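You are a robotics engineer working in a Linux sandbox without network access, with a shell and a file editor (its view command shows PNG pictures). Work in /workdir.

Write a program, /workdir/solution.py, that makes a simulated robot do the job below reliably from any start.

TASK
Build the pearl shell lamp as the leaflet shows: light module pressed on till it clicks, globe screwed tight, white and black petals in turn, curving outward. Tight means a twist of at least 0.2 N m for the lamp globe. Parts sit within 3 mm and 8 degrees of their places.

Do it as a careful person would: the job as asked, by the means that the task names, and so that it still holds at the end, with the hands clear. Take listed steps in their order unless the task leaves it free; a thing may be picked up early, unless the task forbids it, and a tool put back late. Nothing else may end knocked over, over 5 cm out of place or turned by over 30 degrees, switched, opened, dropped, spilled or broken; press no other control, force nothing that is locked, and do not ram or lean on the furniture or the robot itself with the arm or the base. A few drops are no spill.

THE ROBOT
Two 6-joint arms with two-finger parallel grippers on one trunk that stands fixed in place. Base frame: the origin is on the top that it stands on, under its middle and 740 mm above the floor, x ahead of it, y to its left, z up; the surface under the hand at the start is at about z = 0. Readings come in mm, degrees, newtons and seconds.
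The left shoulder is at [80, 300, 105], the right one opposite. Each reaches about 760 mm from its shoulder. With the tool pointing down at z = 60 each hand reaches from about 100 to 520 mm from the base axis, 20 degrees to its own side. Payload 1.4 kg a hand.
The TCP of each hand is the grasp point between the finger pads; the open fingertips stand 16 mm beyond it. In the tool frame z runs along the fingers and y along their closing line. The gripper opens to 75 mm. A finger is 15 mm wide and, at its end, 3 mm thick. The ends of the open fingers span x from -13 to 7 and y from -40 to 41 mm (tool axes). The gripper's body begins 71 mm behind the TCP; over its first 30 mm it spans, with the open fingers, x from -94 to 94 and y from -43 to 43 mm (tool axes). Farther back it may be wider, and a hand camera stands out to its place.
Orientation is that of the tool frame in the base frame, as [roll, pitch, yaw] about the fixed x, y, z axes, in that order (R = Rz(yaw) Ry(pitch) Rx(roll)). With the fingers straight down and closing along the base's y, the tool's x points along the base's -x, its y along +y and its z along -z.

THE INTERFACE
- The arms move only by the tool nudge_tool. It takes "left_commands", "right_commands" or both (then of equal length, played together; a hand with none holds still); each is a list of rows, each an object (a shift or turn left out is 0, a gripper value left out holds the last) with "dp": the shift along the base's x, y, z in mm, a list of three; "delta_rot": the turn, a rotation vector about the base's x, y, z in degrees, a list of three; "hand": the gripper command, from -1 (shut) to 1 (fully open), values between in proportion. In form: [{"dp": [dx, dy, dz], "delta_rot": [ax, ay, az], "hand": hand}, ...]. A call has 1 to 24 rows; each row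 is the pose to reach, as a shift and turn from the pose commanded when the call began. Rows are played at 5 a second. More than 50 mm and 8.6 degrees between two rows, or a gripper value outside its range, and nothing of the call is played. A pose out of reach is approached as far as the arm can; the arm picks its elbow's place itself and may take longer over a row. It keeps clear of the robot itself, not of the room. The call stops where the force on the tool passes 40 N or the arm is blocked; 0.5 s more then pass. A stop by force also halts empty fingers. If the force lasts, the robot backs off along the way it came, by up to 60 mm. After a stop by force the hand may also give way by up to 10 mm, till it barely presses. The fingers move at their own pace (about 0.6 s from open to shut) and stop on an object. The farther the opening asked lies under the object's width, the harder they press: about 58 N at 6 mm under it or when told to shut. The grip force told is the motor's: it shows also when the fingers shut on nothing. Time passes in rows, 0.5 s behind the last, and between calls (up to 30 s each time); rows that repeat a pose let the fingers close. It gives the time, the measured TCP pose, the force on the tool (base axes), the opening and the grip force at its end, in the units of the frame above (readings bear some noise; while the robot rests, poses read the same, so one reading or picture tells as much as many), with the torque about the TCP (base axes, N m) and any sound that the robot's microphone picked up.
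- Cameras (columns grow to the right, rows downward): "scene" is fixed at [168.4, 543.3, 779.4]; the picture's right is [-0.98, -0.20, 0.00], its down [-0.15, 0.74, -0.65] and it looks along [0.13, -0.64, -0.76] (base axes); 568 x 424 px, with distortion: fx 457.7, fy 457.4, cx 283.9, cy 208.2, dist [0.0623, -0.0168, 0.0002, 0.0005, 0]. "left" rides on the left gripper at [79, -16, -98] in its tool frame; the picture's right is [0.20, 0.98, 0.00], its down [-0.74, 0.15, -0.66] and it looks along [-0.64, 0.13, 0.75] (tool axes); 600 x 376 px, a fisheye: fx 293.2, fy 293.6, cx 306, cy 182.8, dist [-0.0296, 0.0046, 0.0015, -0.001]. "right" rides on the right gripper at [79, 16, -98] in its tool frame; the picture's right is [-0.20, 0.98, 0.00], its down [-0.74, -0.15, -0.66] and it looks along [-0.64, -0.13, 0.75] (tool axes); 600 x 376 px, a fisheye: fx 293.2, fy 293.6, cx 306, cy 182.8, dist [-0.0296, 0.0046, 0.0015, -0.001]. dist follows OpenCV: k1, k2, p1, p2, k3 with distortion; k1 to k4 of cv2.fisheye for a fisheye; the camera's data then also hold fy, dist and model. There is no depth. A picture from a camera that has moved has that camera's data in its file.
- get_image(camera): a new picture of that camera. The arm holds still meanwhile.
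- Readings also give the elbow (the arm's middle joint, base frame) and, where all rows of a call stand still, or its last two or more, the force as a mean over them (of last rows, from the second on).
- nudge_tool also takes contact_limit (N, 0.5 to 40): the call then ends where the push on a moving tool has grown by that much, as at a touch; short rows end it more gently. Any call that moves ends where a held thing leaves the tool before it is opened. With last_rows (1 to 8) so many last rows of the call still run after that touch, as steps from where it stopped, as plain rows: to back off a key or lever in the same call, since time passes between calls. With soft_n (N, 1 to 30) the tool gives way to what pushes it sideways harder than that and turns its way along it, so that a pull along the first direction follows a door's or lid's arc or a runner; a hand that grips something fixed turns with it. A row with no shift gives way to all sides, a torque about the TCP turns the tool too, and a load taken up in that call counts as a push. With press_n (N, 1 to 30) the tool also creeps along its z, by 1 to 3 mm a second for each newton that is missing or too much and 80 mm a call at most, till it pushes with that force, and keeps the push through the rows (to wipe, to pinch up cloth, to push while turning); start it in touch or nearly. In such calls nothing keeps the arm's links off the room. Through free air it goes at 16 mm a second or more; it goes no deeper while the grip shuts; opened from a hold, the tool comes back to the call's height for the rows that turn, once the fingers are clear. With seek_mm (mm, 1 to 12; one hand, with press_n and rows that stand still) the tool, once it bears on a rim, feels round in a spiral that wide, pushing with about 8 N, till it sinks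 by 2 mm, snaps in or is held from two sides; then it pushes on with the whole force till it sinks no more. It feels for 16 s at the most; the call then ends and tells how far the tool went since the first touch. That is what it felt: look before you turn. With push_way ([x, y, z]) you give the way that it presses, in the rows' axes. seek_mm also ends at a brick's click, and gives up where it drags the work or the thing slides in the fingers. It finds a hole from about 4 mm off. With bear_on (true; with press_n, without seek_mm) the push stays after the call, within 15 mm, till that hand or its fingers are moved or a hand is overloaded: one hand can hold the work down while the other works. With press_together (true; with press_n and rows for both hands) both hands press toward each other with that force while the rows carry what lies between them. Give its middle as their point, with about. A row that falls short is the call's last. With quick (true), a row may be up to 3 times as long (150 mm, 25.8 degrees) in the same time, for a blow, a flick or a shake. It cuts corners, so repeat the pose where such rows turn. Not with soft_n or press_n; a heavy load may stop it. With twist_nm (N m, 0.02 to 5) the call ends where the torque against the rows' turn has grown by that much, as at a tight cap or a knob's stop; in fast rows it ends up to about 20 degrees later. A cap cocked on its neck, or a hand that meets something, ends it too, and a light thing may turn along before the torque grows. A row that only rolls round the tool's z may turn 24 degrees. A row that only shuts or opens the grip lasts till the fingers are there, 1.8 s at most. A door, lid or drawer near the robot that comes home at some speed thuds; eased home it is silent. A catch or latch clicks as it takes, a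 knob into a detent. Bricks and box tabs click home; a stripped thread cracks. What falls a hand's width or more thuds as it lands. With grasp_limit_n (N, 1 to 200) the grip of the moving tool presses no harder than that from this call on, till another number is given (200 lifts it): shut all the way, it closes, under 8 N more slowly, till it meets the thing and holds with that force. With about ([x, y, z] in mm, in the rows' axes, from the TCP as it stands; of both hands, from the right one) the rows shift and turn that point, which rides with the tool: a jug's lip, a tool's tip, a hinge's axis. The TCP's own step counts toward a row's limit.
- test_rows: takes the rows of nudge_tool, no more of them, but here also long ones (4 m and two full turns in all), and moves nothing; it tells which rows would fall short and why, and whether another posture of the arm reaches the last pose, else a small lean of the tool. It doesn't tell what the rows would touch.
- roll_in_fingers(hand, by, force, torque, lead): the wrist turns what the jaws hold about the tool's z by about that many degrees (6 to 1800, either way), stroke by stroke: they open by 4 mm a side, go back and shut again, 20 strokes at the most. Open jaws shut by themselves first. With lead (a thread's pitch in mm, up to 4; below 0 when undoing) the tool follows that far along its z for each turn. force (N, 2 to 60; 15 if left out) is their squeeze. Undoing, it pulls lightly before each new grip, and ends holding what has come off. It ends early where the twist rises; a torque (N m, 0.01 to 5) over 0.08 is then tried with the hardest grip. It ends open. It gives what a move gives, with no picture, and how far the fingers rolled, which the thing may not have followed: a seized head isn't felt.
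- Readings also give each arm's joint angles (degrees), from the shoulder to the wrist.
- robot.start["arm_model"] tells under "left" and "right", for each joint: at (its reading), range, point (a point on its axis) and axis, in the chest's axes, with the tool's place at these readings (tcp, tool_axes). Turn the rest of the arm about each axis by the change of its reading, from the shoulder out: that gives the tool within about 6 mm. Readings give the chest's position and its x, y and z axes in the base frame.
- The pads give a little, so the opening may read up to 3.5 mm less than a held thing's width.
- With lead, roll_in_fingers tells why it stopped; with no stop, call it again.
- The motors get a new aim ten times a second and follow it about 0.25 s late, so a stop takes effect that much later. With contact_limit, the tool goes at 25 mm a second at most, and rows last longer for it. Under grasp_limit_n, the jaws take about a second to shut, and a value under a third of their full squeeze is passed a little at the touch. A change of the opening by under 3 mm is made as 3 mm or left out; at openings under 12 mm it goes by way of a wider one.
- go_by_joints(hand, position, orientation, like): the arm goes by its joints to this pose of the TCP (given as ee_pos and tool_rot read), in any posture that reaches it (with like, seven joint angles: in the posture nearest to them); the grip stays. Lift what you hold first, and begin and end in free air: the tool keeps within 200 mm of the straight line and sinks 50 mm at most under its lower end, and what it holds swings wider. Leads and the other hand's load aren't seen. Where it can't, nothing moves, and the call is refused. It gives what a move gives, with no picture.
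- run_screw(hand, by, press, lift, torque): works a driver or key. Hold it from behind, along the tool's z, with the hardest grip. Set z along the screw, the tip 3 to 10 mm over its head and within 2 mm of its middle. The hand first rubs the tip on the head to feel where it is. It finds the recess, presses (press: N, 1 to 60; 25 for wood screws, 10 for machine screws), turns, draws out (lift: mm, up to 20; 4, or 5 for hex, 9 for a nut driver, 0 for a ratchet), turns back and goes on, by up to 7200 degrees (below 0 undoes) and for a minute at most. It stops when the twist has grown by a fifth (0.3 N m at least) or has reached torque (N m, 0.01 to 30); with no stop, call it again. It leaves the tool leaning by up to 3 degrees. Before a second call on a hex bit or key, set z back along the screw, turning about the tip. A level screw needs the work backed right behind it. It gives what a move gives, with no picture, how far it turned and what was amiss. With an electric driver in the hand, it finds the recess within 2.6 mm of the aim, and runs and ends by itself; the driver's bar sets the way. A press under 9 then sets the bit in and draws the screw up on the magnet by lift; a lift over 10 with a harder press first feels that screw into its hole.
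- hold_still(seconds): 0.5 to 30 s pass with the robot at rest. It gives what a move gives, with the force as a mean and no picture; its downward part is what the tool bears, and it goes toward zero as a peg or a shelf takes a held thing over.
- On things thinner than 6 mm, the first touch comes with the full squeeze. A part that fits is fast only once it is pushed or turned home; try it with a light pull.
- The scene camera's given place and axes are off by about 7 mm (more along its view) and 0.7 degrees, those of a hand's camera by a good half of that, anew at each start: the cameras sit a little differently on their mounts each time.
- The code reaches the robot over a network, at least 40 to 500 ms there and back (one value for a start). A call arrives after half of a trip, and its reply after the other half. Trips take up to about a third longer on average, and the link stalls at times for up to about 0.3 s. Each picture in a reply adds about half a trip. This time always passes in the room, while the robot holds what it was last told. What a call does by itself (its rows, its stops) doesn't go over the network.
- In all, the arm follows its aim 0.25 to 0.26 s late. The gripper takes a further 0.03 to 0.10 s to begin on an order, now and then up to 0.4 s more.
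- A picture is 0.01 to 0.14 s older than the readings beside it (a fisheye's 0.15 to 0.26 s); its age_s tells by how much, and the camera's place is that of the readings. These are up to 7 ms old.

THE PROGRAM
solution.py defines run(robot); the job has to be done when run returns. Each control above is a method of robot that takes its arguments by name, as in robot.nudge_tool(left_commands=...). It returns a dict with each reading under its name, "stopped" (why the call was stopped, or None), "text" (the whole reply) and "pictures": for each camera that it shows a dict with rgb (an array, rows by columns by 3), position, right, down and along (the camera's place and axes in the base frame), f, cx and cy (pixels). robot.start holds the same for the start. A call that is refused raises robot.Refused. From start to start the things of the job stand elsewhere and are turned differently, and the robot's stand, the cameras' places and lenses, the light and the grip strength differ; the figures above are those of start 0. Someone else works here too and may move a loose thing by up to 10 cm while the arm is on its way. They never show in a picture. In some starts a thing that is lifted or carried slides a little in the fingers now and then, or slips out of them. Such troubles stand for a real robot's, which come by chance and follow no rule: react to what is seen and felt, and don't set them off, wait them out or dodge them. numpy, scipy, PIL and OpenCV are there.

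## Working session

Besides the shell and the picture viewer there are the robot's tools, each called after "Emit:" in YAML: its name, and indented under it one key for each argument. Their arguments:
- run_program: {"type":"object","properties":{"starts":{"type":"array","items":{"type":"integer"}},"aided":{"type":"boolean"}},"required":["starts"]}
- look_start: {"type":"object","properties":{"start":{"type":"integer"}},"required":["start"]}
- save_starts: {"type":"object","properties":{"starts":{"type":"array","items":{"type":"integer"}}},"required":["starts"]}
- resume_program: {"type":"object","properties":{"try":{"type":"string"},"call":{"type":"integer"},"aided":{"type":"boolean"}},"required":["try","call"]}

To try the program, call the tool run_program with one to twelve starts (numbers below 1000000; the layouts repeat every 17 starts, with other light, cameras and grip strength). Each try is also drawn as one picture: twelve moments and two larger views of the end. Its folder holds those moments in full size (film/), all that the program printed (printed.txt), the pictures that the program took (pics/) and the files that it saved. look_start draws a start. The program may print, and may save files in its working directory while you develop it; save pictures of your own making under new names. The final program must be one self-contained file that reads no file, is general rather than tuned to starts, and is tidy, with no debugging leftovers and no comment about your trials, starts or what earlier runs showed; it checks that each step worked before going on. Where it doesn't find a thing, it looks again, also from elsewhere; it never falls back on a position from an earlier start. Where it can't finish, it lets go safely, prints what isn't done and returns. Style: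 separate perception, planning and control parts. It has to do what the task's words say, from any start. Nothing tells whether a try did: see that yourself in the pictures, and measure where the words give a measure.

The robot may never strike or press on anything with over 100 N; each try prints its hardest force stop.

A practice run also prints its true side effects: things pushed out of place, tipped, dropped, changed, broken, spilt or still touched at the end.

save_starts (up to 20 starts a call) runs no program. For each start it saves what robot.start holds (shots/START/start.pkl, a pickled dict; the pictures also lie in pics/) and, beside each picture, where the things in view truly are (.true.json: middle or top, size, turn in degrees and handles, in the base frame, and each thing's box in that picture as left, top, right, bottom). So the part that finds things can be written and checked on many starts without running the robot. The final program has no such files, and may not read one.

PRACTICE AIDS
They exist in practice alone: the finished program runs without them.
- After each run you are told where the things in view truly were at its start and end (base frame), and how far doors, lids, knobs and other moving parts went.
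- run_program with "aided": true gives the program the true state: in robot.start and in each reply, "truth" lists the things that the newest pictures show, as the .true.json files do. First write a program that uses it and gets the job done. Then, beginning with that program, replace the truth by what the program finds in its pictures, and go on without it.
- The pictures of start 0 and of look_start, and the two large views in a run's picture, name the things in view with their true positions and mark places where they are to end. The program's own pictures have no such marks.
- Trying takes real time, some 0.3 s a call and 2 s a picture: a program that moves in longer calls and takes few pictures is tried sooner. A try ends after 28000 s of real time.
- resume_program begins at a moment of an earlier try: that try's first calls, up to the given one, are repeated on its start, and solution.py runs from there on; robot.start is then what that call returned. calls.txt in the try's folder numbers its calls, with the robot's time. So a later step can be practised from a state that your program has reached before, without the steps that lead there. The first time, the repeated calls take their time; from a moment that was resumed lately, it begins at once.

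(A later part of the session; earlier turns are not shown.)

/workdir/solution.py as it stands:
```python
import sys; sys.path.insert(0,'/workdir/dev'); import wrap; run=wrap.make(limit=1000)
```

```bash
cd /workdir; cat src/35*.py
```

```text
# ---- grasps and routes ----

APPROACH = 65.0  # how far before a grasp the hand stops to look
HOVER = 14.0  # how far above its seat's mouth a part is held for the last look
PAD = shift(1, 0, -8)  # from the middle of the pads to the tool
PINCH_SLOPE = 28.0
PETAL_HOLDS = [  # where a petal can be taken edge to edge, its width there, and how much that is disliked
    (shift(z=7), 15.0, 0), (shift(0, 0.4, 25) @ turn("x", -3), 28.0, 3), (shift(0, 8, 62) @ turn("x", -21), 41.5, 4)]
ROUND_PARTS = {  # the width, the opening to take it with, and the heights at which the pads may hold it
    "battery": (27.0, 46, (33.0, 9.0)), "module": (35.5, 54, (15.0, 7.0)), "globe": (56.5, OPEN, (47.0, 31.0))}
FINGERTIP = shift(0, 0, -16)
MODULE_TOP, GLOBE_HOLD = 87.0, 93.0  # the heights on the lamp at which the module is pressed and the globe is turned
GLOBE_LOOSE, GLOBE_TIGHT = 53.0, 44.0  # the height of the globe's foot before and after it is screwed down
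STROKE_STEP, STROKE_MOST = 6.0, 144.0
LAY_COST = 12.0
SEATS = {  # the height of each round part's foot where it begins to enter and where it is let go, and its lean
    "battery": (SOCKET_TOP, BASE_TOP, 12.0), "module": (80.0, SOCKET_TOP, -10.0), "globe": (86.0, 58.0, -6.0)}


@dataclass(eq=False)
class Grasp:
    """The tool's pose in a part's frame, the fingers' gap before and after, and how much it is disliked.

    Where the squeeze turns the part square with the pads, squared is the tool's pose after that.
    """

    tool: np.ndarray
    opening: float
    width: float
    cost: float = 0.0
    squared: np.ndarray = None


@dataclass(eq=False)
class Step:
    """One action with a part: pick, pass (to the other hand), lay (down) or fit (into the lamp)."""

    action: str
    side: str
    grasp: Grasp
    pose: np.ndarray
    cost: float
    seat: np.ndarray = None

    @property
    def tool(self):
        return self.pose @ self.grasp.tool


@lru_cache(maxsize=None)
def round_grasps(kind):
    """Grasps across the diameter, from the top (tilt 0) round to the bottom."""
    width, opening, heights = ROUND_PARTS[kind]
    return [Grasp(shift(z=height) @ turn("x", 180) @ turn("y", tilt) @ PAD, opening, width,
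                  min(abs(wrapped(tilt, 180 if kind != "globe" else 90)), 45) / 30)
            for height in heights for tilt in range(-180, 180, 15)]


@lru_cache(maxsize=None)
def edge_grasps():
    """Grasps across a petal's tab, or else its blade, from either face, leaning along it and, if need be, askew."""
    grasps = []
    for (place, width, worse), face, flip, lean, (depth, low), (roll, askew), (room, tight) in itertools.product(
            PETAL_HOLDS, (1, -1), (0, 180), range(-45, 61, 15), ((6.5, 0), (4, 0.4), (2.2, 1.5), (1.2, 3)),
            ((0, 0), (12, 0), (-12, 0), (0, 20), (0, -20), (24, 0), (-24, 0)), ((19, 0), (10, 0.7))):
        if worse and (askew or abs(roll) > 12) or not worse and depth < 2:
            continue
        square = turn("z", -90 * face) @ turn("y", 90) @ turn("z", 180) @ turn("y", lean) @ turn("z", flip)
        square = square @ shift(z=depth - 16)
        cost = worse + abs(lean) / 60 + low + (roll / 12) ** 2 + abs(askew) / 10 + tight + flip / 300
        grasps.append(Grasp(place @ turn("z", roll) @ turn("y", askew) @ square, width + room, width, cost,
                            place @ square))
    return grasps


@lru_cache(maxsize=None)
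def pinch_grasps():
    """Grasps on both faces of a petal's blade, from its tip and swung to either side."""
    along = shift(0, 12.4, 72) @ turn("x", 180 - PINCH_SLOPE)
    return [Grasp(along @ turn("y", swing) @ turn("z", flip) @ PAD, 36, 3.8, (swing / 40) ** 2)
            for swing in range(-75, 76, 15) for flip in (0, 180)]


def part_turns(kind):
    """The turns about its own axis that leave a part looking the same."""
    return turn("z", np.zeros(1) if is_petal(kind) else np.arange(0.0, 360, 15))


def slot_pose(base, slot):
    """The pose of a petal in a slot, its hollow side outward."""
    return base @ turn("z", 60.0 * slot - 90) @ shift(0, SLOT_RING, BASE_TOP - TAB_DEPTH)


@dataclass
class Entry:
    """How a part finds its seat: it leans, lands short of the mouth on its lowest edge, and is dragged in along x.

    Once it is caught so deep, it is set upright and lowered to its full depth.
    """

    lean: np.ndarray
    landing: np.ndarray
    drag: np.ndarray
    caught: float
    depth: float

    def pose(self, mouth, place, share=1.0):
        return mouth @ shift(*place) @ screw(np.r_[0, 0, 0, share * self.lean])


def entry_for(kind, grasp):
    """The drag leads away from the wrist. A peg leans into it, a cap leans back."""
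    way = -1.0 if apply(grasp.tool, inv(WRIST_TO_TOOL)[:3, 3])[0] > 0 else 1.0
    if is_petal(kind):
        return Entry(np.array([15, 7 * way, 0]), np.array([-3 * way, 2.5, 0]), np.array([1.5 * way, -1.5]), 3.5, TAB_DEPTH)
    mouth, rest, lean = SEATS[kind]
    return Entry(np.array([0, lean * way, 0]), np.array([-2.5 * way, 0, 0]), np.array([1.5 * way, 0]), 5.0, mouth - rest)


def best_steps(action, side, grasps, poses, costs, seat=None):
    """For each grasp, the step with its cheapest pose; costs has a row for each pose."""
    return [Step(action, side, grasp, poses[column.argmin()], column.min() + grasp.cost, seat)
            for grasp, column in zip(grasps, costs.reshape(len(poses), -1).T) if column.min() < np.inf]


def tools_for(poses, grasps):
    return (poses[:, None] @ np.array([grasp.tool for grasp in grasps])).reshape(-1, 4, 4)


def pick_steps(room, kind, pose, grasps=None, action="pick"):
    """The ways in which one hand can take a part that lies at this pose, or lay it there."""
    if grasps is None:
        grasps = edge_grasps() if is_petal(kind) else round_grasps(kind)
    poses = pose @ part_turns(kind)
    tools, openings = tools_for(poses, grasps), np.tile([grasp.opening for grasp in grasps], len(poses))
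    costs = np.full(len(tools), np.inf)
    down = (tools[:, 2, 2] < -0.3) & (abs(tools[:, 2, 1]) < 0.6)
    costs[down] = room.costs([(station[down], openings[down]) for station in (
        tools, tools @ shift(z=-12), tools @ shift(z=-30), tools @ shift(z=-APPROACH), shift(z=45) @ tools)])
    return best_steps(action, room.side, grasps, poses, costs + 1.5 * (1 + tools[:, 2, 2]) + abs(tools[:, 2, 1]))


def fit_steps(room, kind, seat, grasps=None):
    """The ways in which one hand can set a part into its seat and leave it there."""
    if grasps is None:
        grasps = pinch_grasps() if is_petal(kind) else round_grasps(kind)
    poses = seat @ part_turns(kind)
    tools = tools_for(poses, grasps)
    widths = np.tile([round(grasp.width) for grasp in grasps], len(poses))
    loose = np.minimum(widths + 20, OPEN)
    entries = [entry_for(kind, grasp) for grasp in grasps]
    entering = (poses[:, None] @ np.array([entry.pose(shift(z=entry.depth), entry.landing) @ grasp.tool
                                           for entry, grasp in zip(entries, grasps)])).reshape(-1, 4, 4)
    stations = [(shift(z=2) @ tools, loose), (entering, widths), (shift(z=HOVER + 10) @ entering, widths),
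                (tools @ shift(z=-25), loose), (tools @ shift(z=-50), loose)]
    blind = (entering @ room.arm.mount)[:, 2, 3] < 110
    end_on = np.tile([kind == "globe" and angle_between((grasp.tool @ room.arm.mount)[:3, 3] - 40 * UP, UP) < 22
                      for grasp in grasps], len(poses))
    costs = room.costs(stations, 1.0) + 3 * (1 + tools[:, 2, 2]) + 6 * blind + 3 * end_on
    return best_steps("fit", room.side, grasps, poses, costs, seat)


def hands_apart(side, grasp, other_grasp):
    """The gap between two hands on one part, while the second comes and the first leaves."""
    gaps = []
    for back, other_back in ((0, 0), (0, 25), (0, APPROACH), (25, 0), (APPROACH, 0)):
        giver = placed(grasp.tool @ shift(z=-back), hand_balls(side, round(min(grasp.width + 16, OPEN))))
        taker = hand_balls(other_side(side), round(other_grasp.opening))
        gaps.append(gap_between(placed(other_grasp.tool @ shift(z=-other_back), taker), giver))
    return min(gaps)


class Planner:
    """Chooses the next step that brings a part nearer to one of its seats."""

    def __init__(self, world, kind, seats):
        self.world, self.kind, self.seats = world, kind, seats
        self.rooms = {side: Room(world, side, world.things) for side in SIDES}
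        self.fits = {side: sorted((step for seat, extra in seats for step in self.priced(side, seat, extra)),
                                  key=lambda step: step.cost) for side in SIDES}

    def priced(self, side, seat, extra, grasps=None):
        steps = fit_steps(self.rooms[side], self.kind, seat, grasps)
        for step in steps:
            step.cost += extra
        return steps

    def from_table(self, pose, rooms=None, may_lay=True):
        """The best way to pick up a part; its cost includes all that has to follow."""
        picks = [step for room in (rooms or self.rooms).values() for step in pick_steps(room, self.kind, pose)]
        ranked = []
        for pick in picks:
            direct = [fit.cost for fit in self.fits[pick.side] if fit.grasp is pick.grasp]
            passed = [fit.cost + 4 for fit in self.fits[other_side(pick.side)][:1]]
            ranked.append((pick.cost + min(direct + passed + [20]), len(ranked), pick))
        best = None
        for hope, _, pick in sorted(ranked)[:40 if may_lay else 3]:
            if best is not None and hope > best.cost - 0.7:
                break
            onward = self.from_hand(pick.side, pick.grasp, pick.pose if may_lay else None, quick=True)
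            if onward is not None and (best is None or pick.cost + onward.cost < best.cost):
                best = Step("pick", pick.side, pick.grasp, pick.pose, pick.cost + onward.cost)
        return best

    def from_hand(self, side, grasp, lay_like=None, quick=False):
        """The best next step for a part in a hand; it may be laid down if a resting pose is given."""
        steps = []
        if not is_petal(self.kind) or grasp.width < 10:
            steps += [step for seat, extra in self.seats for step in self.priced(side, seat, extra, [grasp])]
        if not any(step.cost < 8 for step in steps):
            steps += self.passes(side, grasp)
        if lay_like is not None and not any(step.cost < 20 for step in steps):
            steps += [Step("lay", side, grasp, None, 20)] if quick else self.lay_steps(side, grasp, lay_like)
        return min(steps, key=lambda step: step.cost, default=None)

    def passes(self, side, grasp):
        """The hand-over after which the other hand can fit the part best."""
        options = []
        for fit in self.fits[other_side(side)][:12]:
            for spin in turn("z", np.zeros(1) if is_petal(self.kind) else np.array([90.0, 270.0])):
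                taking = Grasp(spin @ fit.grasp.tool, fit.grasp.opening, fit.grasp.width)
                gap = hands_apart(side, grasp, taking)
                if gap > 5:
                    options.append((fit.cost + 2 + 10 / gap, len(options), taking))
        best = None
        for cost, _, taking in sorted(options)[:6]:
            if best is None or cost < best.cost - 2:
                pose, strain = self.meeting(side, grasp, taking)
                if pose is not None and (best is None or cost + strain < best.cost):
                    best = Step("pass", other_side(side), taking, pose, cost + strain)
        return [best] if best else []

    def meeting(self, side, grasp, taking):
        """A pose of the part in the air at which both hands can hold it, and how strained that is."""
        random, count = np.random.default_rng(0), 2500
        sign, other = SIDES[side], other_side(side)
        tools = (turn("z", -sign * random.uniform(0, 130, count)) @ turn("y", random.uniform(85, 180, count))
                 @ turn("z", random.uniform(0, 360, count)))
        poses = tools @ inv(grasp.tool)
        poses[:, :3, 3] = random.uniform([200, -130, 120], [400, 130, 280], (count, 3))
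        stations = {hand: [poses @ hold.tool @ shift(z=-back) for back in (0, APPROACH + 10)]
                    for hand, hold in ((side, grasp), (other, taking))}
        joints = {hand: [self.world.arms[hand].joints_for(tools) for tools in stations[hand]] for hand in stations}
        margin = np.min([joint_margin(q) for hand in joints for q in joints[hand]], 0)
        gaze = sum(np.maximum((stations[hand][0] @ self.world.arms[hand].mount)[:, 2, :3] @ [0, -0.45, 1] + 0.7, 0)
                   for hand in stations)
        wary = sum(self.rooms[hand].wariness(joints[hand][0]) for hand in joints)
        hope = 12 / np.maximum(margin, 0.1) + gaze + wary + poses[:, 2, 3] / 300
        for index in np.argsort(hope)[:25]:
            if margin[index] < 6:
                continue
            bodies, clear = [], True
            for hand, hold in ((side, grasp), (other, taking)):
                ends = np.array([q[index] for q in joints[hand]])
                load = placed(inv(hold.tool), part_balls(self.kind))
                clear = clear and self.rooms[hand].clearance(ends, hold.opening, load).min() > 25
                bodies.append(arm_balls(self.world.arms[hand], Posture(ends[0], hold.opening)))
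            if clear and all(gap_between(np.concatenate(one[:2]), np.concatenate(two)) > 15
                             for one, two in (bodies, bodies[::-1])):
                return poses[index], hope[index]
        return None, np.inf

    def lay_steps(self, side, grasp, like):
        """The free places at which to lay a part so that it can be taken on from there."""
        options = []
        for lay in itertools.islice(lay_places(self.rooms[side], self.kind, grasp, like), 40):
            things = self.world.things + [Thing(self.kind, lay.pose)]
            onward = self.from_table(lay.pose, {hand: Room(self.world, hand, things) for hand in SIDES}, False)
            if onward is not None:
                options.append(Step("lay", side, grasp, lay.pose, 8 + lay.cost + onward.cost))
            if len(options) >= 4:
                break
        return options


def resting_poses(kind):
    """The poses, about the origin, in which a part rests steadily on the table."""
    if is_petal(kind):
        return [shift(0, 50) @ rest for rest in PETAL_RESTS[:2]]
    shape = SHAPES[kind]
    lying = shift(-shape.middle[2], 0, shape.points[:, 0].max()) @ turn("y", 90)
    return [np.eye(4), lying] + [shift(z=2 * shape.middle[2]) @ turn("x", 180)] * (kind != "globe")


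def lay_places(room, kind, grasp, like=None):
    """Steps that lay a held part on a free place, the middle of the table first, and if told, as it lay before."""
    random, count, shape = np.random.default_rng(1), 400, SHAPES[kind]
    rests = resting_poses(kind)
    if like is not None:
        axis = 1 if is_petal(kind) else 2
        rests = [min(rests, key=lambda rest: abs(rest[2, axis] - like[2, axis]))]
    places = random.uniform([130, -330, 0], [430, 330, 0], (count, 3))
    poses = shift(*places.T) @ turn("z", random.uniform(0, 360, count)) @ np.array(rests)[np.arange(count) % len(rests)]
    space = room.cloud.query(apply(poses, shape.points[::3]).reshape(-1, 3))[0].reshape(count, -1).min(1)
    space = np.minimum(space, gap_between(placed(poses, part_balls(kind)), BODY_BALLS))
    for index in np.argsort(abs(places[:, 1]) + abs(places[:, 0] - 250) / 2):
        if space[index] > 30:
            yield from pick_steps(room, kind, poses[index], [grasp], "lay")


def petal_matches(world, kind, slots, things):
    """Pairs the loose petals of one colour with slots; gives the total cost and the pairs, easiest petal first."""
    petals, rooms = world.loose(kind), [Room(world, side, things) for side in SIDES]
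    picks = np.array([[least_cost(pick_steps(room, kind, petal.pose)) for room in rooms] for petal in petals])
    fits = np.array([[least_cost(fit_steps(room, kind, slot_pose(world.base.pose, slot))) for room in rooms]
                     for slot in slots])
    costs = (picks[:, None, :, None] + fits[None, :, None, :] + LAY_COST * np.eye(2)).min((2, 3))
    pairs = sorted(zip(*linear_sum_assignment(costs)), key=lambda pair: picks[pair[0]].min())
    return sum(costs[pair] for pair in pairs), [(petals[petal], slots[slot]) for petal, slot in pairs]


def least_cost(steps):
    return min((step.cost for step in steps), default=40.0)


def white_slots(world):
    """The three alternate slots for the white petals that leave the easiest job."""
    def cost(first):
        whites = [Thing("white petal", slot_pose(world.base.pose, slot)) for slot in range(first, 6, 2)]
        return (petal_matches(world, "white petal", range(first, 6, 2), world.things)[0]
                + petal_matches(world, "black petal", range(1 - first, 6, 2), world.things + whites)[0])

    return list(range(min((0, 1), key=cost), 6, 2))


def top_tools(room, centre, tilts, gaps, back=APPROACH):
    """Tool poses all round a point on the lamp's axis, clockwise, for each tilt, and the cost of each."""
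    tools = (centre @ turn("z", np.arange(0, -360, -STROKE_STEP)) @ turn("x", 180)
             @ turn("y", np.array(tilts, float)[:, None]))
    flat = tools.reshape(-1, 4, 4)
    return tools, room.costs([(flat @ gaps[0], gaps[1]), (flat @ shift(z=-back), gaps[1])]).reshape(len(tilts), -1)


def press_step(world, sides):
    """The hand and the tool pose with which the shut fingers best press on the module's top."""
    options = []
    for side in sides:
        tilts = range(-40, 41, 10)
        tools, costs = top_tools(Room(world, side, world.things), world.base.pose @ shift(z=MODULE_TOP + 5), tilts,
                                 (FINGERTIP, 0))
        costs += np.abs(tilts)[:, None] / 10
        options.append((costs.min(), side, tools.reshape(-1, 4, 4)[costs.argmin()]))
    cost, side, tool = min(options, key=lambda option: option[0])
    return (side, shift(z=-5) @ tool @ FINGERTIP) if cost < np.inf else None


def screw_stroke(world):
    """The hand and the tool poses of the longest and most upright clockwise stroke round the globe."""
    options = []
    for side in SIDES:
        room, tilts = Room(world, side, world.things), range(-60, 61, 15)
        tools, costs = top_tools(room, world.base.pose @ shift(z=GLOBE_HOLD), tilts, (PAD, OPEN), 20)
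        for tilt, ring, ring_costs in zip(tilts, tools @ PAD, costs):
            joints = room.arm.joints_for(ring)
            smooth = (ring_costs < 3.5) & (abs(joints - np.roll(joints, 1, 0)).max(1) < 4 * STROKE_STEP)
            for first in np.flatnonzero(smooth & (room.costs([(ring @ shift(z=-APPROACH), OPEN)]) < np.inf)):
                run = (first + np.arange(int(STROKE_MOST / STROKE_STEP) + 1)) % len(ring)
                run = run[np.cumprod(smooth[run]) > 0]
                if len(run) > 3:
                    options.append((60 / len(run) + abs(tilt) / 10 + ring_costs[run].mean(), side, ring[run]))
    return min(options, key=lambda option: option[0])[1:] if options else None


def vantage(room, tool, posture, load=None, slot=None):
    """The tool pose near this one from which the camera sees enough of the open slots, and above all the given one."""
    world, arm = room.world, room.arm
    steps = np.array(list(itertools.product((0, -20, 20, -45, 45), (0, -25, 25), (0, 20, 45))), float)
    tools = shift(z=steps[:, 2]) @ tool @ shift(steps[:, 0], steps[:, 1])
    joints = arm.joints_for(tools)
    usable = np.flatnonzero(joint_margin(joints) > 3)
    if not len(usable):
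        return tool
    room_left = np.minimum(*(room.clearance(q, posture.gap, posture.load)
                             for q in (joints[usable], (joints[usable] + joints[usable[0]]) / 2)))
    slots = np.array(world.open_slots)
    corners = np.concatenate([apply(slot_pose(world.base.pose, k), oblong(-11, 11, -6, 6, TAB_DEPTH)) for k in slots])
    held = [(finger, np.eye(4)) for finger in finger_shapes(posture.gap)]
    held += [(SHAPES[load.kind], load.pose)] if load else []

    def worth(index):
        camera = tools[index] @ arm.mount
        seen = sample(arm.camera.field, arm.camera.project(apply(inv(camera), corners))[None])[0] == 255
        for shape, pose in [(s, tools[index] @ p) for s, p in held] + [(t.shape, t.pose) for t in world.fitted]:
            seen &= ~shape.hides((inv(pose) @ camera)[:3, 3], apply(inv(pose), corners))
        seen = seen.reshape(-1, 4).all(1) * (camera[2, 3] > 90)
        return np.interp(seen.sum(), (0, 2, 3, 4), (0, 2, 2.7, 3)) + 3 * seen[slots == slot].sum()

    usable = usable[room_left >= min(room_left[0], 10)]
    return tools[max(usable, key=lambda index: worth(index) - norm(steps[index]) / 45)]


def viewpoints(room, point, posture, count):
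    """Joint angles, unlike each other, from which a hand's camera sees a point well."""
    random, tries = np.random.default_rng(2), 1500
    bearing = heading(point - [60, 300 * room.arm.sign, 0]) + random.uniform(-60, 60, tries)
    tools = (turn("z", bearing) @ turn("y", 180 - random.uniform(0, 70, tries))
             @ turn("z", random.uniform(-110, 110, tries)))
    distance = random.uniform(220, 380, tries)
    tools = shift(*point) @ tools @ shift(*(distance[:, None] * unit(np.array([0.5, 0, -1])) - [79, 0, -98]).T)
    joints = room.arm.joints_for(tools)
    usable = np.flatnonzero(joint_margin(joints) > 6)
    joints = joints[usable[np.argsort((distance + 200 * tools[:, 2, 2])[usable])][:60]]
    if len(joints):
        joints = joints[room.clearance(joints, posture.gap, posture.load) > 25]
    chosen = list(joints[:1])
    while 0 < len(chosen) < min(count, len(joints)):
        chosen.append(joints[cdist(joints, chosen).min(1).argmax()])
    return chosen
```

```bash
cd /workdir; cat src/50*.py; cat dev/wrap.py
```

```text
# ======================================================================================
# THE JOB
# ======================================================================================

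SURVEY = np.array([  # joint angles from which a hand's camera sees its half of the table
    [-50, -13, 102, 61, 87, 25], [-53, -25, 97, 78, 86, 23], [-45, -45, 116, 80, 82, 17], [0, -45, 116, 80, 82, 17],
    [0, -24, 96, 78, 90, 0], [0, -4, 93, 60, 90, 0], [33, -14, 84, 81, 84, 94], [29, -31, 111, 81, 85, 45],
    [45, -44, 115, 79, 90, 0], [50, -38, 102, 73, 72, 71]], float)
GRIPS = {"battery": 25, "module": 25, "globe": 25, "white petal": 20, "black petal": 20}  # in N
TRIES = 24  # steps that one part may take


class Job:
    """Builds the lamp stage by stage; after each step it plans anew from what the hands hold and the cameras see."""

    def __init__(self, robot):
        self.world = World(robot.start)
        self.heard = []
        self.hands = {side: Hand(robot, arm, self.heard) for side, arm in self.world.arms.items()}
        self.whites = self.slot = self.lost_at = self.rested = self.busy = None
        self.turned, self.tight = 0.0, False

    @property
    def clicked(self):
        """Whether the module has snapped in and not come off since."""
        return [sound for sound in self.heard if sound in ("snap", "pop")][-1:] == ["snap"]

    # ---- moving about ----

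    def posture(self, side):
        hand, load = self.hands[side], self.world.loads[side]
        if load is None:
            return Posture(hand.joints, hand.opening)
        return Posture(hand.joints, load.width, placed(load.pose, part_balls(load.kind)))

    def room(self, side):
        return Room(self.world, side, self.world.things, self.posture(other_side(side)))

    def travel(self, side, joints):
        hand, posture = self.hands[side], self.posture(side)
        if not joint_margin(joints) > 0:
            raise Trouble(f"the {side} arm can't reach its goal")
        way = self.room(side).path(hand.joints, joints, posture.gap, posture.load)
        if way is None:
            self.world.mishaps[side] = np.r_[self.world.mishaps[side], [joints]]
            raise Trouble(f"no free way for the {side} arm")
        self.busy, hand.bias = side, np.zeros(6)
        for corner in way:
            try:
                hand.play([corner])
            except Stopped as stop:
                if "left the tool" not in str(stop):
                    ahead = hand.joints + 8 * unit(corner - hand.joints)
                    self.world.barred[side] = np.r_[self.world.barred[side], [ahead]]
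                raise

    def park(self, side):
        if abs(self.hands[side].joints - PARKED).max() > 4:
            self.travel(side, PARKED)

    def reach(self, side, tool):
        """Brings a hand to rest at a pose."""
        hand = self.hands[side]
        self.travel(side, hand.arm.joints_for(tool))
        hand.settle(tool, tries=1)
        return hand

    def look_from(self, side, joints):
        hand = self.hands[side]
        self.park(other_side(side))
        self.travel(side, joints)
        hand.play([hand.aim] * 2)
        return hand.look()

    def looks_at(self, point, count=3):
        """Pictures of a place from all round, taken one by one as they are asked for."""
        for side in sorted(SIDES, key=lambda side: -SIDES[side] * point[1]):
            for joints in viewpoints(Room(self.world, side, self.world.things), point, self.posture(side), count):
                yield self.look_from(side, joints)

    def looks_over_table(self):
        for side, joints in itertools.product(SIDES, SURVEY):
            posture = self.posture(side)
            if Room(self.world, side, self.world.things).clearance(joints[None], posture.gap, posture.load) > 15:
                yield self.look_from(side, joints)

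    # ---- finding things ----

    def survey(self):
        world, views = self.world, []
        for side, hand in self.hands.items():
            own = []
            for joints in SURVEY:
                hand.play([joints] * 3)
                own.append(hand.picture())
            hand.play([PARKED])
            learn_table_colour(own)
            world.find_mount(own[::3])
            views += own
        for view in views:
            view.mask_fingers()
            view.even_light()
        world.find_base(views)
        if not world.all("base"):
            raise Trouble("the lamp's base is nowhere to be seen")
        world.calibrate()
        world.locate(world.base, views, 5)
        world.calibrate()
        world.find(world.missing(), views, (1.5, 0.5))
        for slack in (5, 3):
            for thing in world.things:
                world.locate(thing, views, slack)
            world.calibrate()
        world.find(world.missing(), views)

    def search(self, kind, near=None):
        """Looks for a missing thing around a place, and then all over the table."""
        views, known = [], len(self.world.all(kind))
        for view in itertools.chain([] if near is None else self.looks_at(near * [1, 1, 0]), self.looks_over_table()):
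            views.append(view)
            if len(views) > 1:
                self.world.find([kind], views[-3:])
            if len(self.world.all(kind)) > known:
                return
        raise Trouble(f"the {kind} is nowhere to be seen")

    def face_lamp(self, side, tool, slot=None):
        """Brings a hand to a pose by the lamp; gives the lamp's pose as the hand's camera finds it on the way."""
        world, load = self.world, self.world.loads[side]
        self.park(other_side(side))
        hand = self.reach(side, vantage(self.room(side), tool, self.posture(side), load, slot))
        view = hand.look()
        if load is not None:
            self.check_load(side, view)
        before, lamp = world.base.pose, world.sight_lamp(view)
        if lamp is None:
            looks = itertools.chain([view], self.looks_at(world.base.middle), self.looks_over_table())
            found = any(world.find_lamp(look) for look in looks)
            raise Trouble("the lamp had to be looked for" if found else "the lamp is nowhere to be seen")
        world.move_lamp(lamp)
        if norm(difference(lamp, before)) > 12:
            raise Trouble("the lamp has moved")
        if norm(difference(tool, hand.tool)) > 8:
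            hand.glide(lamp @ inv(before) @ tool)
        return lamp

    def check_load(self, side, view=None):
        """Makes sure that a hand still holds its part, and how."""
        hand, load = self.hands[side], self.world.loads[side]
        if not load.fills(hand.gap):
            raise Trouble(f"the {side} hand has lost the {load.kind}")
        return load.refine(view or hand.look(), hand.arm.mount)

    def check_fitted(self, thing, view):
        """Makes sure that a part sits in its seat; otherwise it counts as a loose one again."""
        for look in itertools.chain([view], self.looks_at(thing.middle, 2)):
            offset = self.world.sight_fitted(look, thing)
            if offset is not None:
                return
        self.world.things.remove(thing)
        self.lost_at = thing.middle
        raise Trouble(f"the {thing.kind} is not in its seat")

    # ---- the steps ----

    def take(self, hand, kind, grasp, pose):
        """Closes a hand on a part that lies at this pose, from where the hand waits before it."""
        tool = pose @ grasp.tool
        low = apply(tool, hand_balls(hand.side, round(grasp.opening))[:, :3])[:, 2].min() < 4.5
        hand.glide(shift(z=-1.0 * low) @ tool, pace=5)
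        slip = unscrew(inv(hand.tool) @ tool) * [1, 0, 1, 0, 1, 0]
        hand.shut(HARDEST_GRIP if grasp.width < 10 else GRIPS[kind])
        load = Load(kind, grasp.width, screw(slip) @ inv(grasp.tool if grasp.squared is None else grasp.squared))
        if not load.fills(hand.gap):
            hand.open(grasp.opening)
            hand.glide(tool @ shift(z=-APPROACH))
            raise Trouble(f"the {hand.side} hand has missed the {kind}")
        load.width, load.doubt = hand.gap, load.slack(2.0 if is_petal(kind) else 0.8)
        return load

    def pick(self, thing, step):
        world, grasp, hand = self.world, step.grasp, self.hands[step.side]
        self.park(other_side(step.side))
        hand.opening = float(grasp.opening)
        self.reach(step.side, step.tool @ shift(z=-APPROACH))
        spin = inv(thing.pose) @ step.pose
        for slack in (4, 1.5):
            if slack < 4:
                hand.settle(thing.pose @ spin @ grasp.tool @ shift(z=-28), tries=2)
            view = hand.look()
            sighting = world.sight(view, thing, thing.doubt(slack, slack, 1.5, 2.0 if is_petal(thing.kind) else 0.7))
            if not sighting.good:
                world.things.remove(thing)
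                hand.glide(step.tool @ shift(z=-APPROACH))
                return self.search(thing.kind, thing.middle)
            thing.pose = view.pose @ sighting.pose
            if norm(difference(thing.pose @ spin @ grasp.tool, step.tool)) > 8:
                return hand.glide(step.tool @ shift(z=-APPROACH))
        world.things.remove(thing)
        self.lost_at, self.rested = thing.middle, thing.pose
        world.loads[hand.side] = self.take(hand, thing.kind, grasp, thing.pose @ spin)
        hand.glide(shift(z=45) @ hand.tool, pace=10)
        return self.check_load(hand.side)

    def hand_over(self, side, step):
        world, load, taker = self.world, self.world.loads[side], self.hands[step.side]
        self.park(step.side)
        giver = self.reach(side, step.pose @ inv(load.pose))
        self.check_load(side)
        pose = giver.tool @ load.pose
        taker.opening = float(step.grasp.opening)
        self.reach(step.side, pose @ step.grasp.tool @ shift(z=-APPROACH))
        view = taker.look()
        sighting = sight(view, SHAPES[load.kind], inv(view.pose) @ pose, Thing(load.kind, pose).doubt(3, 1.5, 3, 1.5),
                         giver.fingers_in(view))
        if sighting.good:
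            pose = view.pose @ sighting.pose
        taker.settle(pose @ step.grasp.tool @ shift(z=-30), tries=2)
        taken = self.take(taker, load.kind, step.grasp, pose)
        world.loads = {side: None, step.side: taken}
        giver.open(load.width + 16)
        giver.glide(giver.tool @ shift(z=-APPROACH))
        taker.play([taker.aim])
        view = giver.look()
        taken.refine(view, inv(taker.tool) @ view.pose, taker.fingers_in(view), (2.0, 0.7))
        self.check_load(step.side)
        self.park(side)

    def lay(self, step):
        load = self.world.loads[step.side]
        self.park(other_side(step.side))
        hand = self.reach(step.side, shift(z=45) @ step.tool)
        self.check_load(step.side)
        tool = step.pose @ inv(load.pose)
        hand.glide(shift(z=12) @ tool)
        hand.glide(tool, pace=4)
        self.let_go(hand, Thing(load.kind, step.pose), tool)

    def let_go(self, hand, thing, tool):
        hand.open(self.world.loads[hand.side].width + 20)
        self.world.loads[hand.side] = None
        self.world.things.append(thing)
        hand.glide(tool @ shift(z=-50), pace=10)

    def fit(self, step):
        world, load, hand = self.world, self.world.loads[step.side], self.hands[step.side]
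        entry, seat = entry_for(load.kind, step.grasp), inv(world.base.pose) @ step.pose
        hover = entry.pose(step.pose, entry.landing + (entry.depth + HOVER) * UP)
        lamp = self.face_lamp(step.side, hover @ inv(load.pose), slot_of(seat) if is_petal(load.kind) else None)
        mouth = lamp @ seat @ shift(z=entry.depth)
        try:
            depth = insert(hand, load, mouth, entry)
        except Stopped:
            depth = 0
        if depth < 0.7 * entry.depth or load.kind == "globe" and not self.clicked:
            hand.glide(shift(z=HOVER + max(mouth[2, 3] - (hand.tool @ load.pose)[2, 3], 0)) @ hand.tool, pace=5)
            raise Trouble(f"the {load.kind} has not gone in well")
        if load.kind == "globe":
            seat, self.turned = shift(z=GLOBE_LOOSE), 0.0
        tool, thing = hand.tool, Thing(load.kind, world.base.pose @ seat, seat=seat)
        hand.glide(tool)
        self.let_go(hand, thing, tool)
        self.check_fitted(thing, hand.look())

    def press_module(self):
        if self.world.all("globe") and self.world.all("globe")[0].seat is not None:
            raise Trouble("the module has come loose under the globe")
        found = press_step(self.world, [side for side, load in self.world.loads.items() if load is None])
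        if found is None:
            return self.put_down()
        side, tool = found
        hand, on_lamp = self.hands[side], inv(self.world.base.pose) @ tool
        hand.opening = 0.0
        lamp = self.face_lamp(side, tool @ shift(z=-40))
        hand.shut(HARDEST_GRIP)
        press(hand, lamp @ on_lamp)
        return hand.glide(tool @ shift(z=-40))

    def screw_globe(self):
        """Turns the globe till it resists, and then once more, slowly and with a firmer grip."""
        found = screw_stroke(self.world)
        if found is None:
            raise Trouble("no hand can turn the globe")
        side, stroke = found
        hand, on_lamp = self.hands[side], inv(self.world.base.pose) @ stroke
        hand.opening = OPEN
        stroke = self.face_lamp(side, stroke[0] @ shift(z=-APPROACH)) @ on_lamp
        hand.settle(stroke[0] @ shift(z=-10))
        span = STROKE_STEP * (len(stroke) - 1)
        for _ in range(int(1250 / span) + 1):
            share, resisted = turn_stroke(hand, stroke, 16)
            self.turned += share * span
            if resisted:
                break
        self.tight = turn_stroke(hand, stroke[:5], 25, split=4)[1] and self.turned > 600
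        hand.glide(stroke[0] @ shift(z=-APPROACH))
        if self.tight:
            globe = self.world.all("globe")[0]
            globe.seat = shift(z=GLOBE_TIGHT)
            globe.pose = self.world.base.pose @ globe.seat
            self.world.sight_fitted(hand.look(), globe)

    # ---- choosing the next step ----

    def free_seats(self, kind):
        """The seats that are left for a kind of part, by their slots."""
        base = self.world.base.pose
        if not is_petal(kind):
            return {0: base @ shift(z=SEATS[kind][1])}
        self.whites = self.whites or white_slots(self.world)
        return {slot: slot_pose(base, slot) for slot in self.world.open_slots
                if (slot in self.whites) == (kind == "white petal")}

    def held_grasp(self, side):
        load = self.world.loads[side]
        return Grasp(inv(load.pose), min(load.width + 16, OPEN), load.width)

    def install(self, kind):
        """Takes one step toward fitting the parts of this kind."""
        world = self.world
        for side, load in world.loads.items():
            if load is not None:
                return self.carry_on(side, load) if load.kind == kind else self.put_down()
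        if kind in world.missing():
            return self.search(kind, self.lost_at)
        seats = self.free_seats(kind)
        pairs = petal_matches(world, kind, list(seats), world.things)[1] if is_petal(kind) else [(world.loose(kind)[0], 0)]
        for thing, self.slot in pairs:
            step = Planner(world, kind, [(seats[self.slot], 0)]).from_table(thing.pose)
            if step is not None:
                return self.pick(thing, step)
        raise Trouble(f"no way to take the {kind}")

    def carry_on(self, side, load):
        seats = [(seat, LAY_COST / 2 * (slot != self.slot)) for slot, seat in self.free_seats(load.kind).items()]
        step = Planner(self.world, load.kind, seats).from_hand(side, self.held_grasp(side), self.rested)
        if step is None:
            raise Trouble(f"no way on for the {load.kind}")
        if step.action == "pass":
            self.hand_over(side, step)
        elif step.action == "lay":
            self.lay(step)
        else:
            self.fit(step)

    def put_down(self):
        """Lays whatever the hands hold on a free place of the table."""
        for side, load in self.world.loads.items():
            if load is not None:
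                places = lay_places(Room(self.world, side, self.world.things), load.kind, self.held_grasp(side))
                step = next(places, None)
                if step is None:
                    raise Trouble(f"no place to lay the {load.kind}")
                self.lay(step)

    def recover(self):
        """Notes the posture in which a step has failed, and whether a part has been lost."""
        if self.busy:
            self.world.mishaps[self.busy] = np.r_[self.world.mishaps[self.busy], [self.hands[self.busy].joints]]
        for side, hand in self.hands.items():
            load = self.world.loads[side]
            if load is not None:
                hand.play([hand.aim] * 2)
                if not load.fills(hand.gap):
                    self.lost_at = hand.tool[:3, 3]
                    self.world.loads[side] = None
                    hand.open(load.width + 20)

    def stages(self):
        """The leaflet's steps in order: their names, whether they are done, and what takes them a step further."""
        def fitting(kind):
            for number in range(WANTED[kind]):
                name = f"fitting {kind} {number + 1}" if is_petal(kind) else f"fitting the {kind}"
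                yield name, sum(thing.kind == kind for thing in self.world.fitted) > number, lambda: self.install(kind)

        yield "finding the base", bool(self.world.all("base")), self.survey
        yield from fitting("battery")
        yield from fitting("module")
        yield "pressing the module on", self.clicked, self.press_module
        yield from fitting("globe")
        yield "screwing the globe tight", self.tight, self.screw_globe
        yield from fitting("white petal")
        yield from fitting("black petal")

    def advance(self, action):
        self.busy = None
        try:
            action()
        except Trouble as trouble:
            print(f"Trying again: {trouble}.")
            with suppress(Trouble):
                self.recover()

    def run(self):
        tries = Counter()
        while True:
            left = [(name, action) for name, done, action in self.stages() if not done]
            if not left or tries[left[0][0]] == TRIES:
                break
            tries[left[0][0]] += 1
            self.advance(left[0][1])
        self.advance(self.put_down)
        for side in SIDES:
            self.advance(partial(self.park, side))
        print("Not done: " + ", ".join(name for name, _ in left) if left else "The lamp is built.")


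def run(robot):
    Job(robot).run()
"""dev harness: traces the job, stores checkpoints and views; solution.py = 'from wrap import *'"""
import sys,pickle,time,contextlib,traceback,os,re,glob,copy,json
sys.path.insert(0,'/workdir/dev')
import lamp
from lamp import *
NAME={'lamp base':'base','lamp battery':'battery','light module':'module','lamp globe':'globe','white shell petal':'white petal','black shell petal':'black petal'}
class Log:
    def __init__(s,robot,n=0): s.r=robot; s.start=robot.start; s.Refused=robot.Refused; s.n=n; s.log=[]; s.t=0; s.last=robot.start; s.pic=0; s.truth=robot.start.get('truth',[])
    def __getattr__(s,name):
        f=getattr(s.r,name)
        def g(**k):
            r=f(**k); s.n+=1; s.t=r.get('time_s',s.t); s.truth=r.get('truth') or s.truth
            lite={a:b for a,b in r.items() if a not in('pictures',)}
            if name=='get_image':
                s.pic+=1; p=r['pictures'][k['camera']]; lite['pic']={a:b for a,b in p.items() if a!='rgb'}; os.makedirs('v',exist_ok=True); cv2.imwrite(f'v/{s.n}.png',p['rgb'][...,::-1]); s.lastpic=s.n
            else: s.last=r
            if r.get('heard'): print(f'   [{s.n}] heard',r['heard'])
            s.log.append((s.n,name,k,lite)); return r
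        return g
R=None; EV=[]
def f1(x): return np.array2string(np.asarray(x,float),precision=1,suppress_small=True,max_line_width=200).replace('  ',' ').replace('  ',' ')
def near(kind,p):
    T=[t for t in R.truth if NAME.get(t['name'])==kind]
    if not T: return None
    t=min(T,key=lambda t:norm(np.array(t['centre'])-p)); return t
def cen(kind,pose): return apply(pose,[0,13.5,49] if is_petal(kind) else [0,0,{'base':31,'battery':20,'module':12,'globe':39}[kind]])
def tr(kind,pose):
    c=cen(kind,pose); t=near(kind,c)
    return '' if t is None else f"truth {t['centre']} tilt {t['tilt']} err {f1(c-t['centre'])} dtilt {angle_between(pose[:3,2],UP)-t['tilt']:.1f}"
def hook(owner,name,after=None,before=None):
    f=getattr(owner,name)
    def g(*a,**k):
        c=before(*a,**k) if before else None
        r=f(*a,**k)
        if after: after(r,c,*a,**k)
        return r
    setattr(owner,name,g)
def say(*a): print(f'[{R.n} {R.t:.0f}s]',*a,flush=True)
def strip(job):
    j=copy.copy(job); j.hands={h:copy.copy(x) for h,x in job.hands.items()}
    for x in j.hands.values(): x.robot=None
    return j
Camera.__getstate__=lambda s:{**s.__dict__,'grid':None,'field':None}
def _set(s,d): s.__dict__.update(d); s.grid=s.rays(np.stack(np.meshgrid(np.arange(600),np.arange(376)),-1)).astype(np.float32); s.field=((s.grid[...,2]>.56)&(np.arange(376)<290)[:,None]).astype(np.uint8)*255
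Camera.__setstate__=_set
LAST=[]
def install():
    def ck(job,action):
        os.makedirs('ck',exist_ok=True); pickle.dump(strip(job),open(f'ck/{R.n}.pkl','wb'))
        if R.n>LIMIT[0] or STOP[0](job): raise SystemExit
    hook(Job,'advance',before=ck)
    hook(Job,'survey',after=lambda r,c,j:say('survey: base',f1(j.world.base.pose[:2,3]),'missing',j.world.missing()))
    hook(Job,'search',before=lambda j,k,n=None:say('search',k,n is not None and f1(n)))
    hook(Job,'pick',before=lambda j,t,s:say('PICK',t.kind,s.side,f'cost {s.cost:.1f} w {s.grasp.width} open {s.grasp.opening} gc {s.grasp.cost:.1f} at',f1(t.middle),'down',f1(angle_between(s.tool[:3,2],-UP))))
    hook(Job,'hand_over',before=lambda j,h,s:say('PASS',f'cost {s.cost:.1f}',f1(s.pose[:3,3])))
    hook(Job,'lay',before=lambda j,s:say('LAY',s.side,f'cost {s.cost:.1f}',f1(s.pose[:3,3])))
    hook(Job,'fit',before=lambda j,s:say('FIT',s.side,f'cost {s.cost:.1f}',f1(s.pose[:3,3]),'down',f1(angle_between(s.tool[:3,2],-UP))))
    hook(Job,'press_module',before=lambda j:say('PRESS'),after=lambda r,c,j:say('  clicked',j.clicked))
    hook(Job,'screw_globe',before=lambda j:say('SCREW'),after=lambda r,c,j:say('  tight',j.tight))
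    hook(Job,'take',before=lambda j,h,k,g,p:say('  take',tr(k,p)),after=lambda r,c,j,h,k,g,p:say('  gap',h.gap,'slip',f1(unscrew(r.pose@g.tool))))
    hook(World,'sight_lamp',after=lambda r,c,w,v:say('  lamp',r is not None,'slots',LAST[-1].marks,'seen %.2f m %.2f'%(LAST[-1].seen,LAST[-1].match),tr('base',r) if r is not None else ''))
    hook(World,'sight_fitted',after=lambda r,c,w,v,t:say('  fitted',t.kind,r is not None and f1(unscrew(r)),'seen %.2f m %.2f'%(LAST[-1].seen,LAST[-1].match),tr(t.kind,t.pose)))
    hook(lamp,'vantage',after=lambda r,c,room,tool,*a:say('  vantage',f1(difference(r,tool)[:3])) if norm(difference(r,tool))>1 else 0)
    def sg(r,c,view,shape,expected,doubt,others=(),wobble=None):
        LAST.append(r); del LAST[:-9]
    hook(lamp,'sight',after=sg)
    def rf0(l,view,camera,*a): LAST.clear(); return copy.copy(l)
    def rf(r,c,l,view,camera,others=(),wobble=(.3,.1)):
        b=max(LAST,key=lambda f:f.quality); EV.append(dict(k='load',n=R.lastpic,before=c,after=copy.copy(l),camera=camera,others=others,wobble=wobble,side=view.arm.side,gap=view.gap))
        say('  load','own' if not others else 'other',r,len(LAST),'seen %.2f q %.2f'%(b.seen,b.quality),'step',f1(unscrew(inv(c.pose)@l.pose)),'sd',f1(np.sqrt(np.diag(l.doubt))),tr(l.kind,view.pose@inv(camera)@l.pose))
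    hook(Load,'refine',after=rf,before=rf0)
    def ws(r,c,w,view,thing,doubt,**k):
        if R.n>45: EV.append(dict(k='thing',n=getattr(view,'n',0),kind=thing.kind,before=inv(view.pose)@thing.pose,after=r.pose,doubt=doubt,side=view.arm.side,gap=view.gap,seen=r.seen,match=r.match,slots=r.marks))
    hook(World,'sight',after=ws)
    hook(Hand,'picture',after=lambda r,c,h:setattr(r,'n',R.n))
    def ins0(hand,load,mouth,entry,*a):
        P=[]; g=hand.glide
        if is_petal(load.kind): hand.picture(); say('  hoverpic',tr(load.kind,hand.tool@load.pose))
        def gl(*a,**k): g(*a,**k); P.append((inv(mouth)@hand.tool@load.pose)[:3,3])
        hand.glide=gl; return P
    def ins(r,P,hand,*a): del hand.glide; say('  insert',f1(r),' '.join(f1(p) for p in P),R.last[hand.side+'_ft_force'])
    hook(lamp,'turn_stroke',after=lambda r,c,h,s,f,split=1:say('  stroke',len(s),'tilt %.0f'%angle_between(s[0][:3,2],-UP),f1(r),'twist',[x[3].get(h.side+'_moment') for x in R.log[-4:] if 'twist_nm' in x[2]],[x[3].get('stopped') for x in R.log[-4:] if 'twist_nm' in x[2]]))
    hook(lamp,'insert',after=ins,before=ins0)
LIMIT=[10**9]; STOP=[lambda job:False]
def make(resume=None,limit=10**9,stop=None,prepare=None):
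    LIMIT[0]=limit
    if stop: STOP[0]=stop
    def run(robot):
        global R
        R=Log(robot); install(); job=None; t0=time.process_time()
        with open('out.txt','w') as f, contextlib.redirect_stdout(f):
            try:
                if resume:
                    job=pickle.load(open(f'/workdir/runs/{resume[0]}/ck/{resume[1]}.pkl','rb')); R.n=resume[1]
                    for h in job.hands.values(): h.robot=R; h.__dict__.pop('glide',None)
                else: job=Job(R)
                if prepare: prepare(job)
                job.run()
            except SystemExit: say('stopped by harness')
            except BaseException: traceback.print_exc(file=f)
            finally:
                say('END cpu %.0f'%(time.process_time()-t0)); pickle.dump(dict(log=R.log,ev=EV,arms=job.world.arms),open('log.pkl','wb'))
        L=open('out.txt').read().splitlines(); print(sum('Trying' in l for l in L),'troubles;',' | '.join(L[-2:])[-200:])
    return run
```

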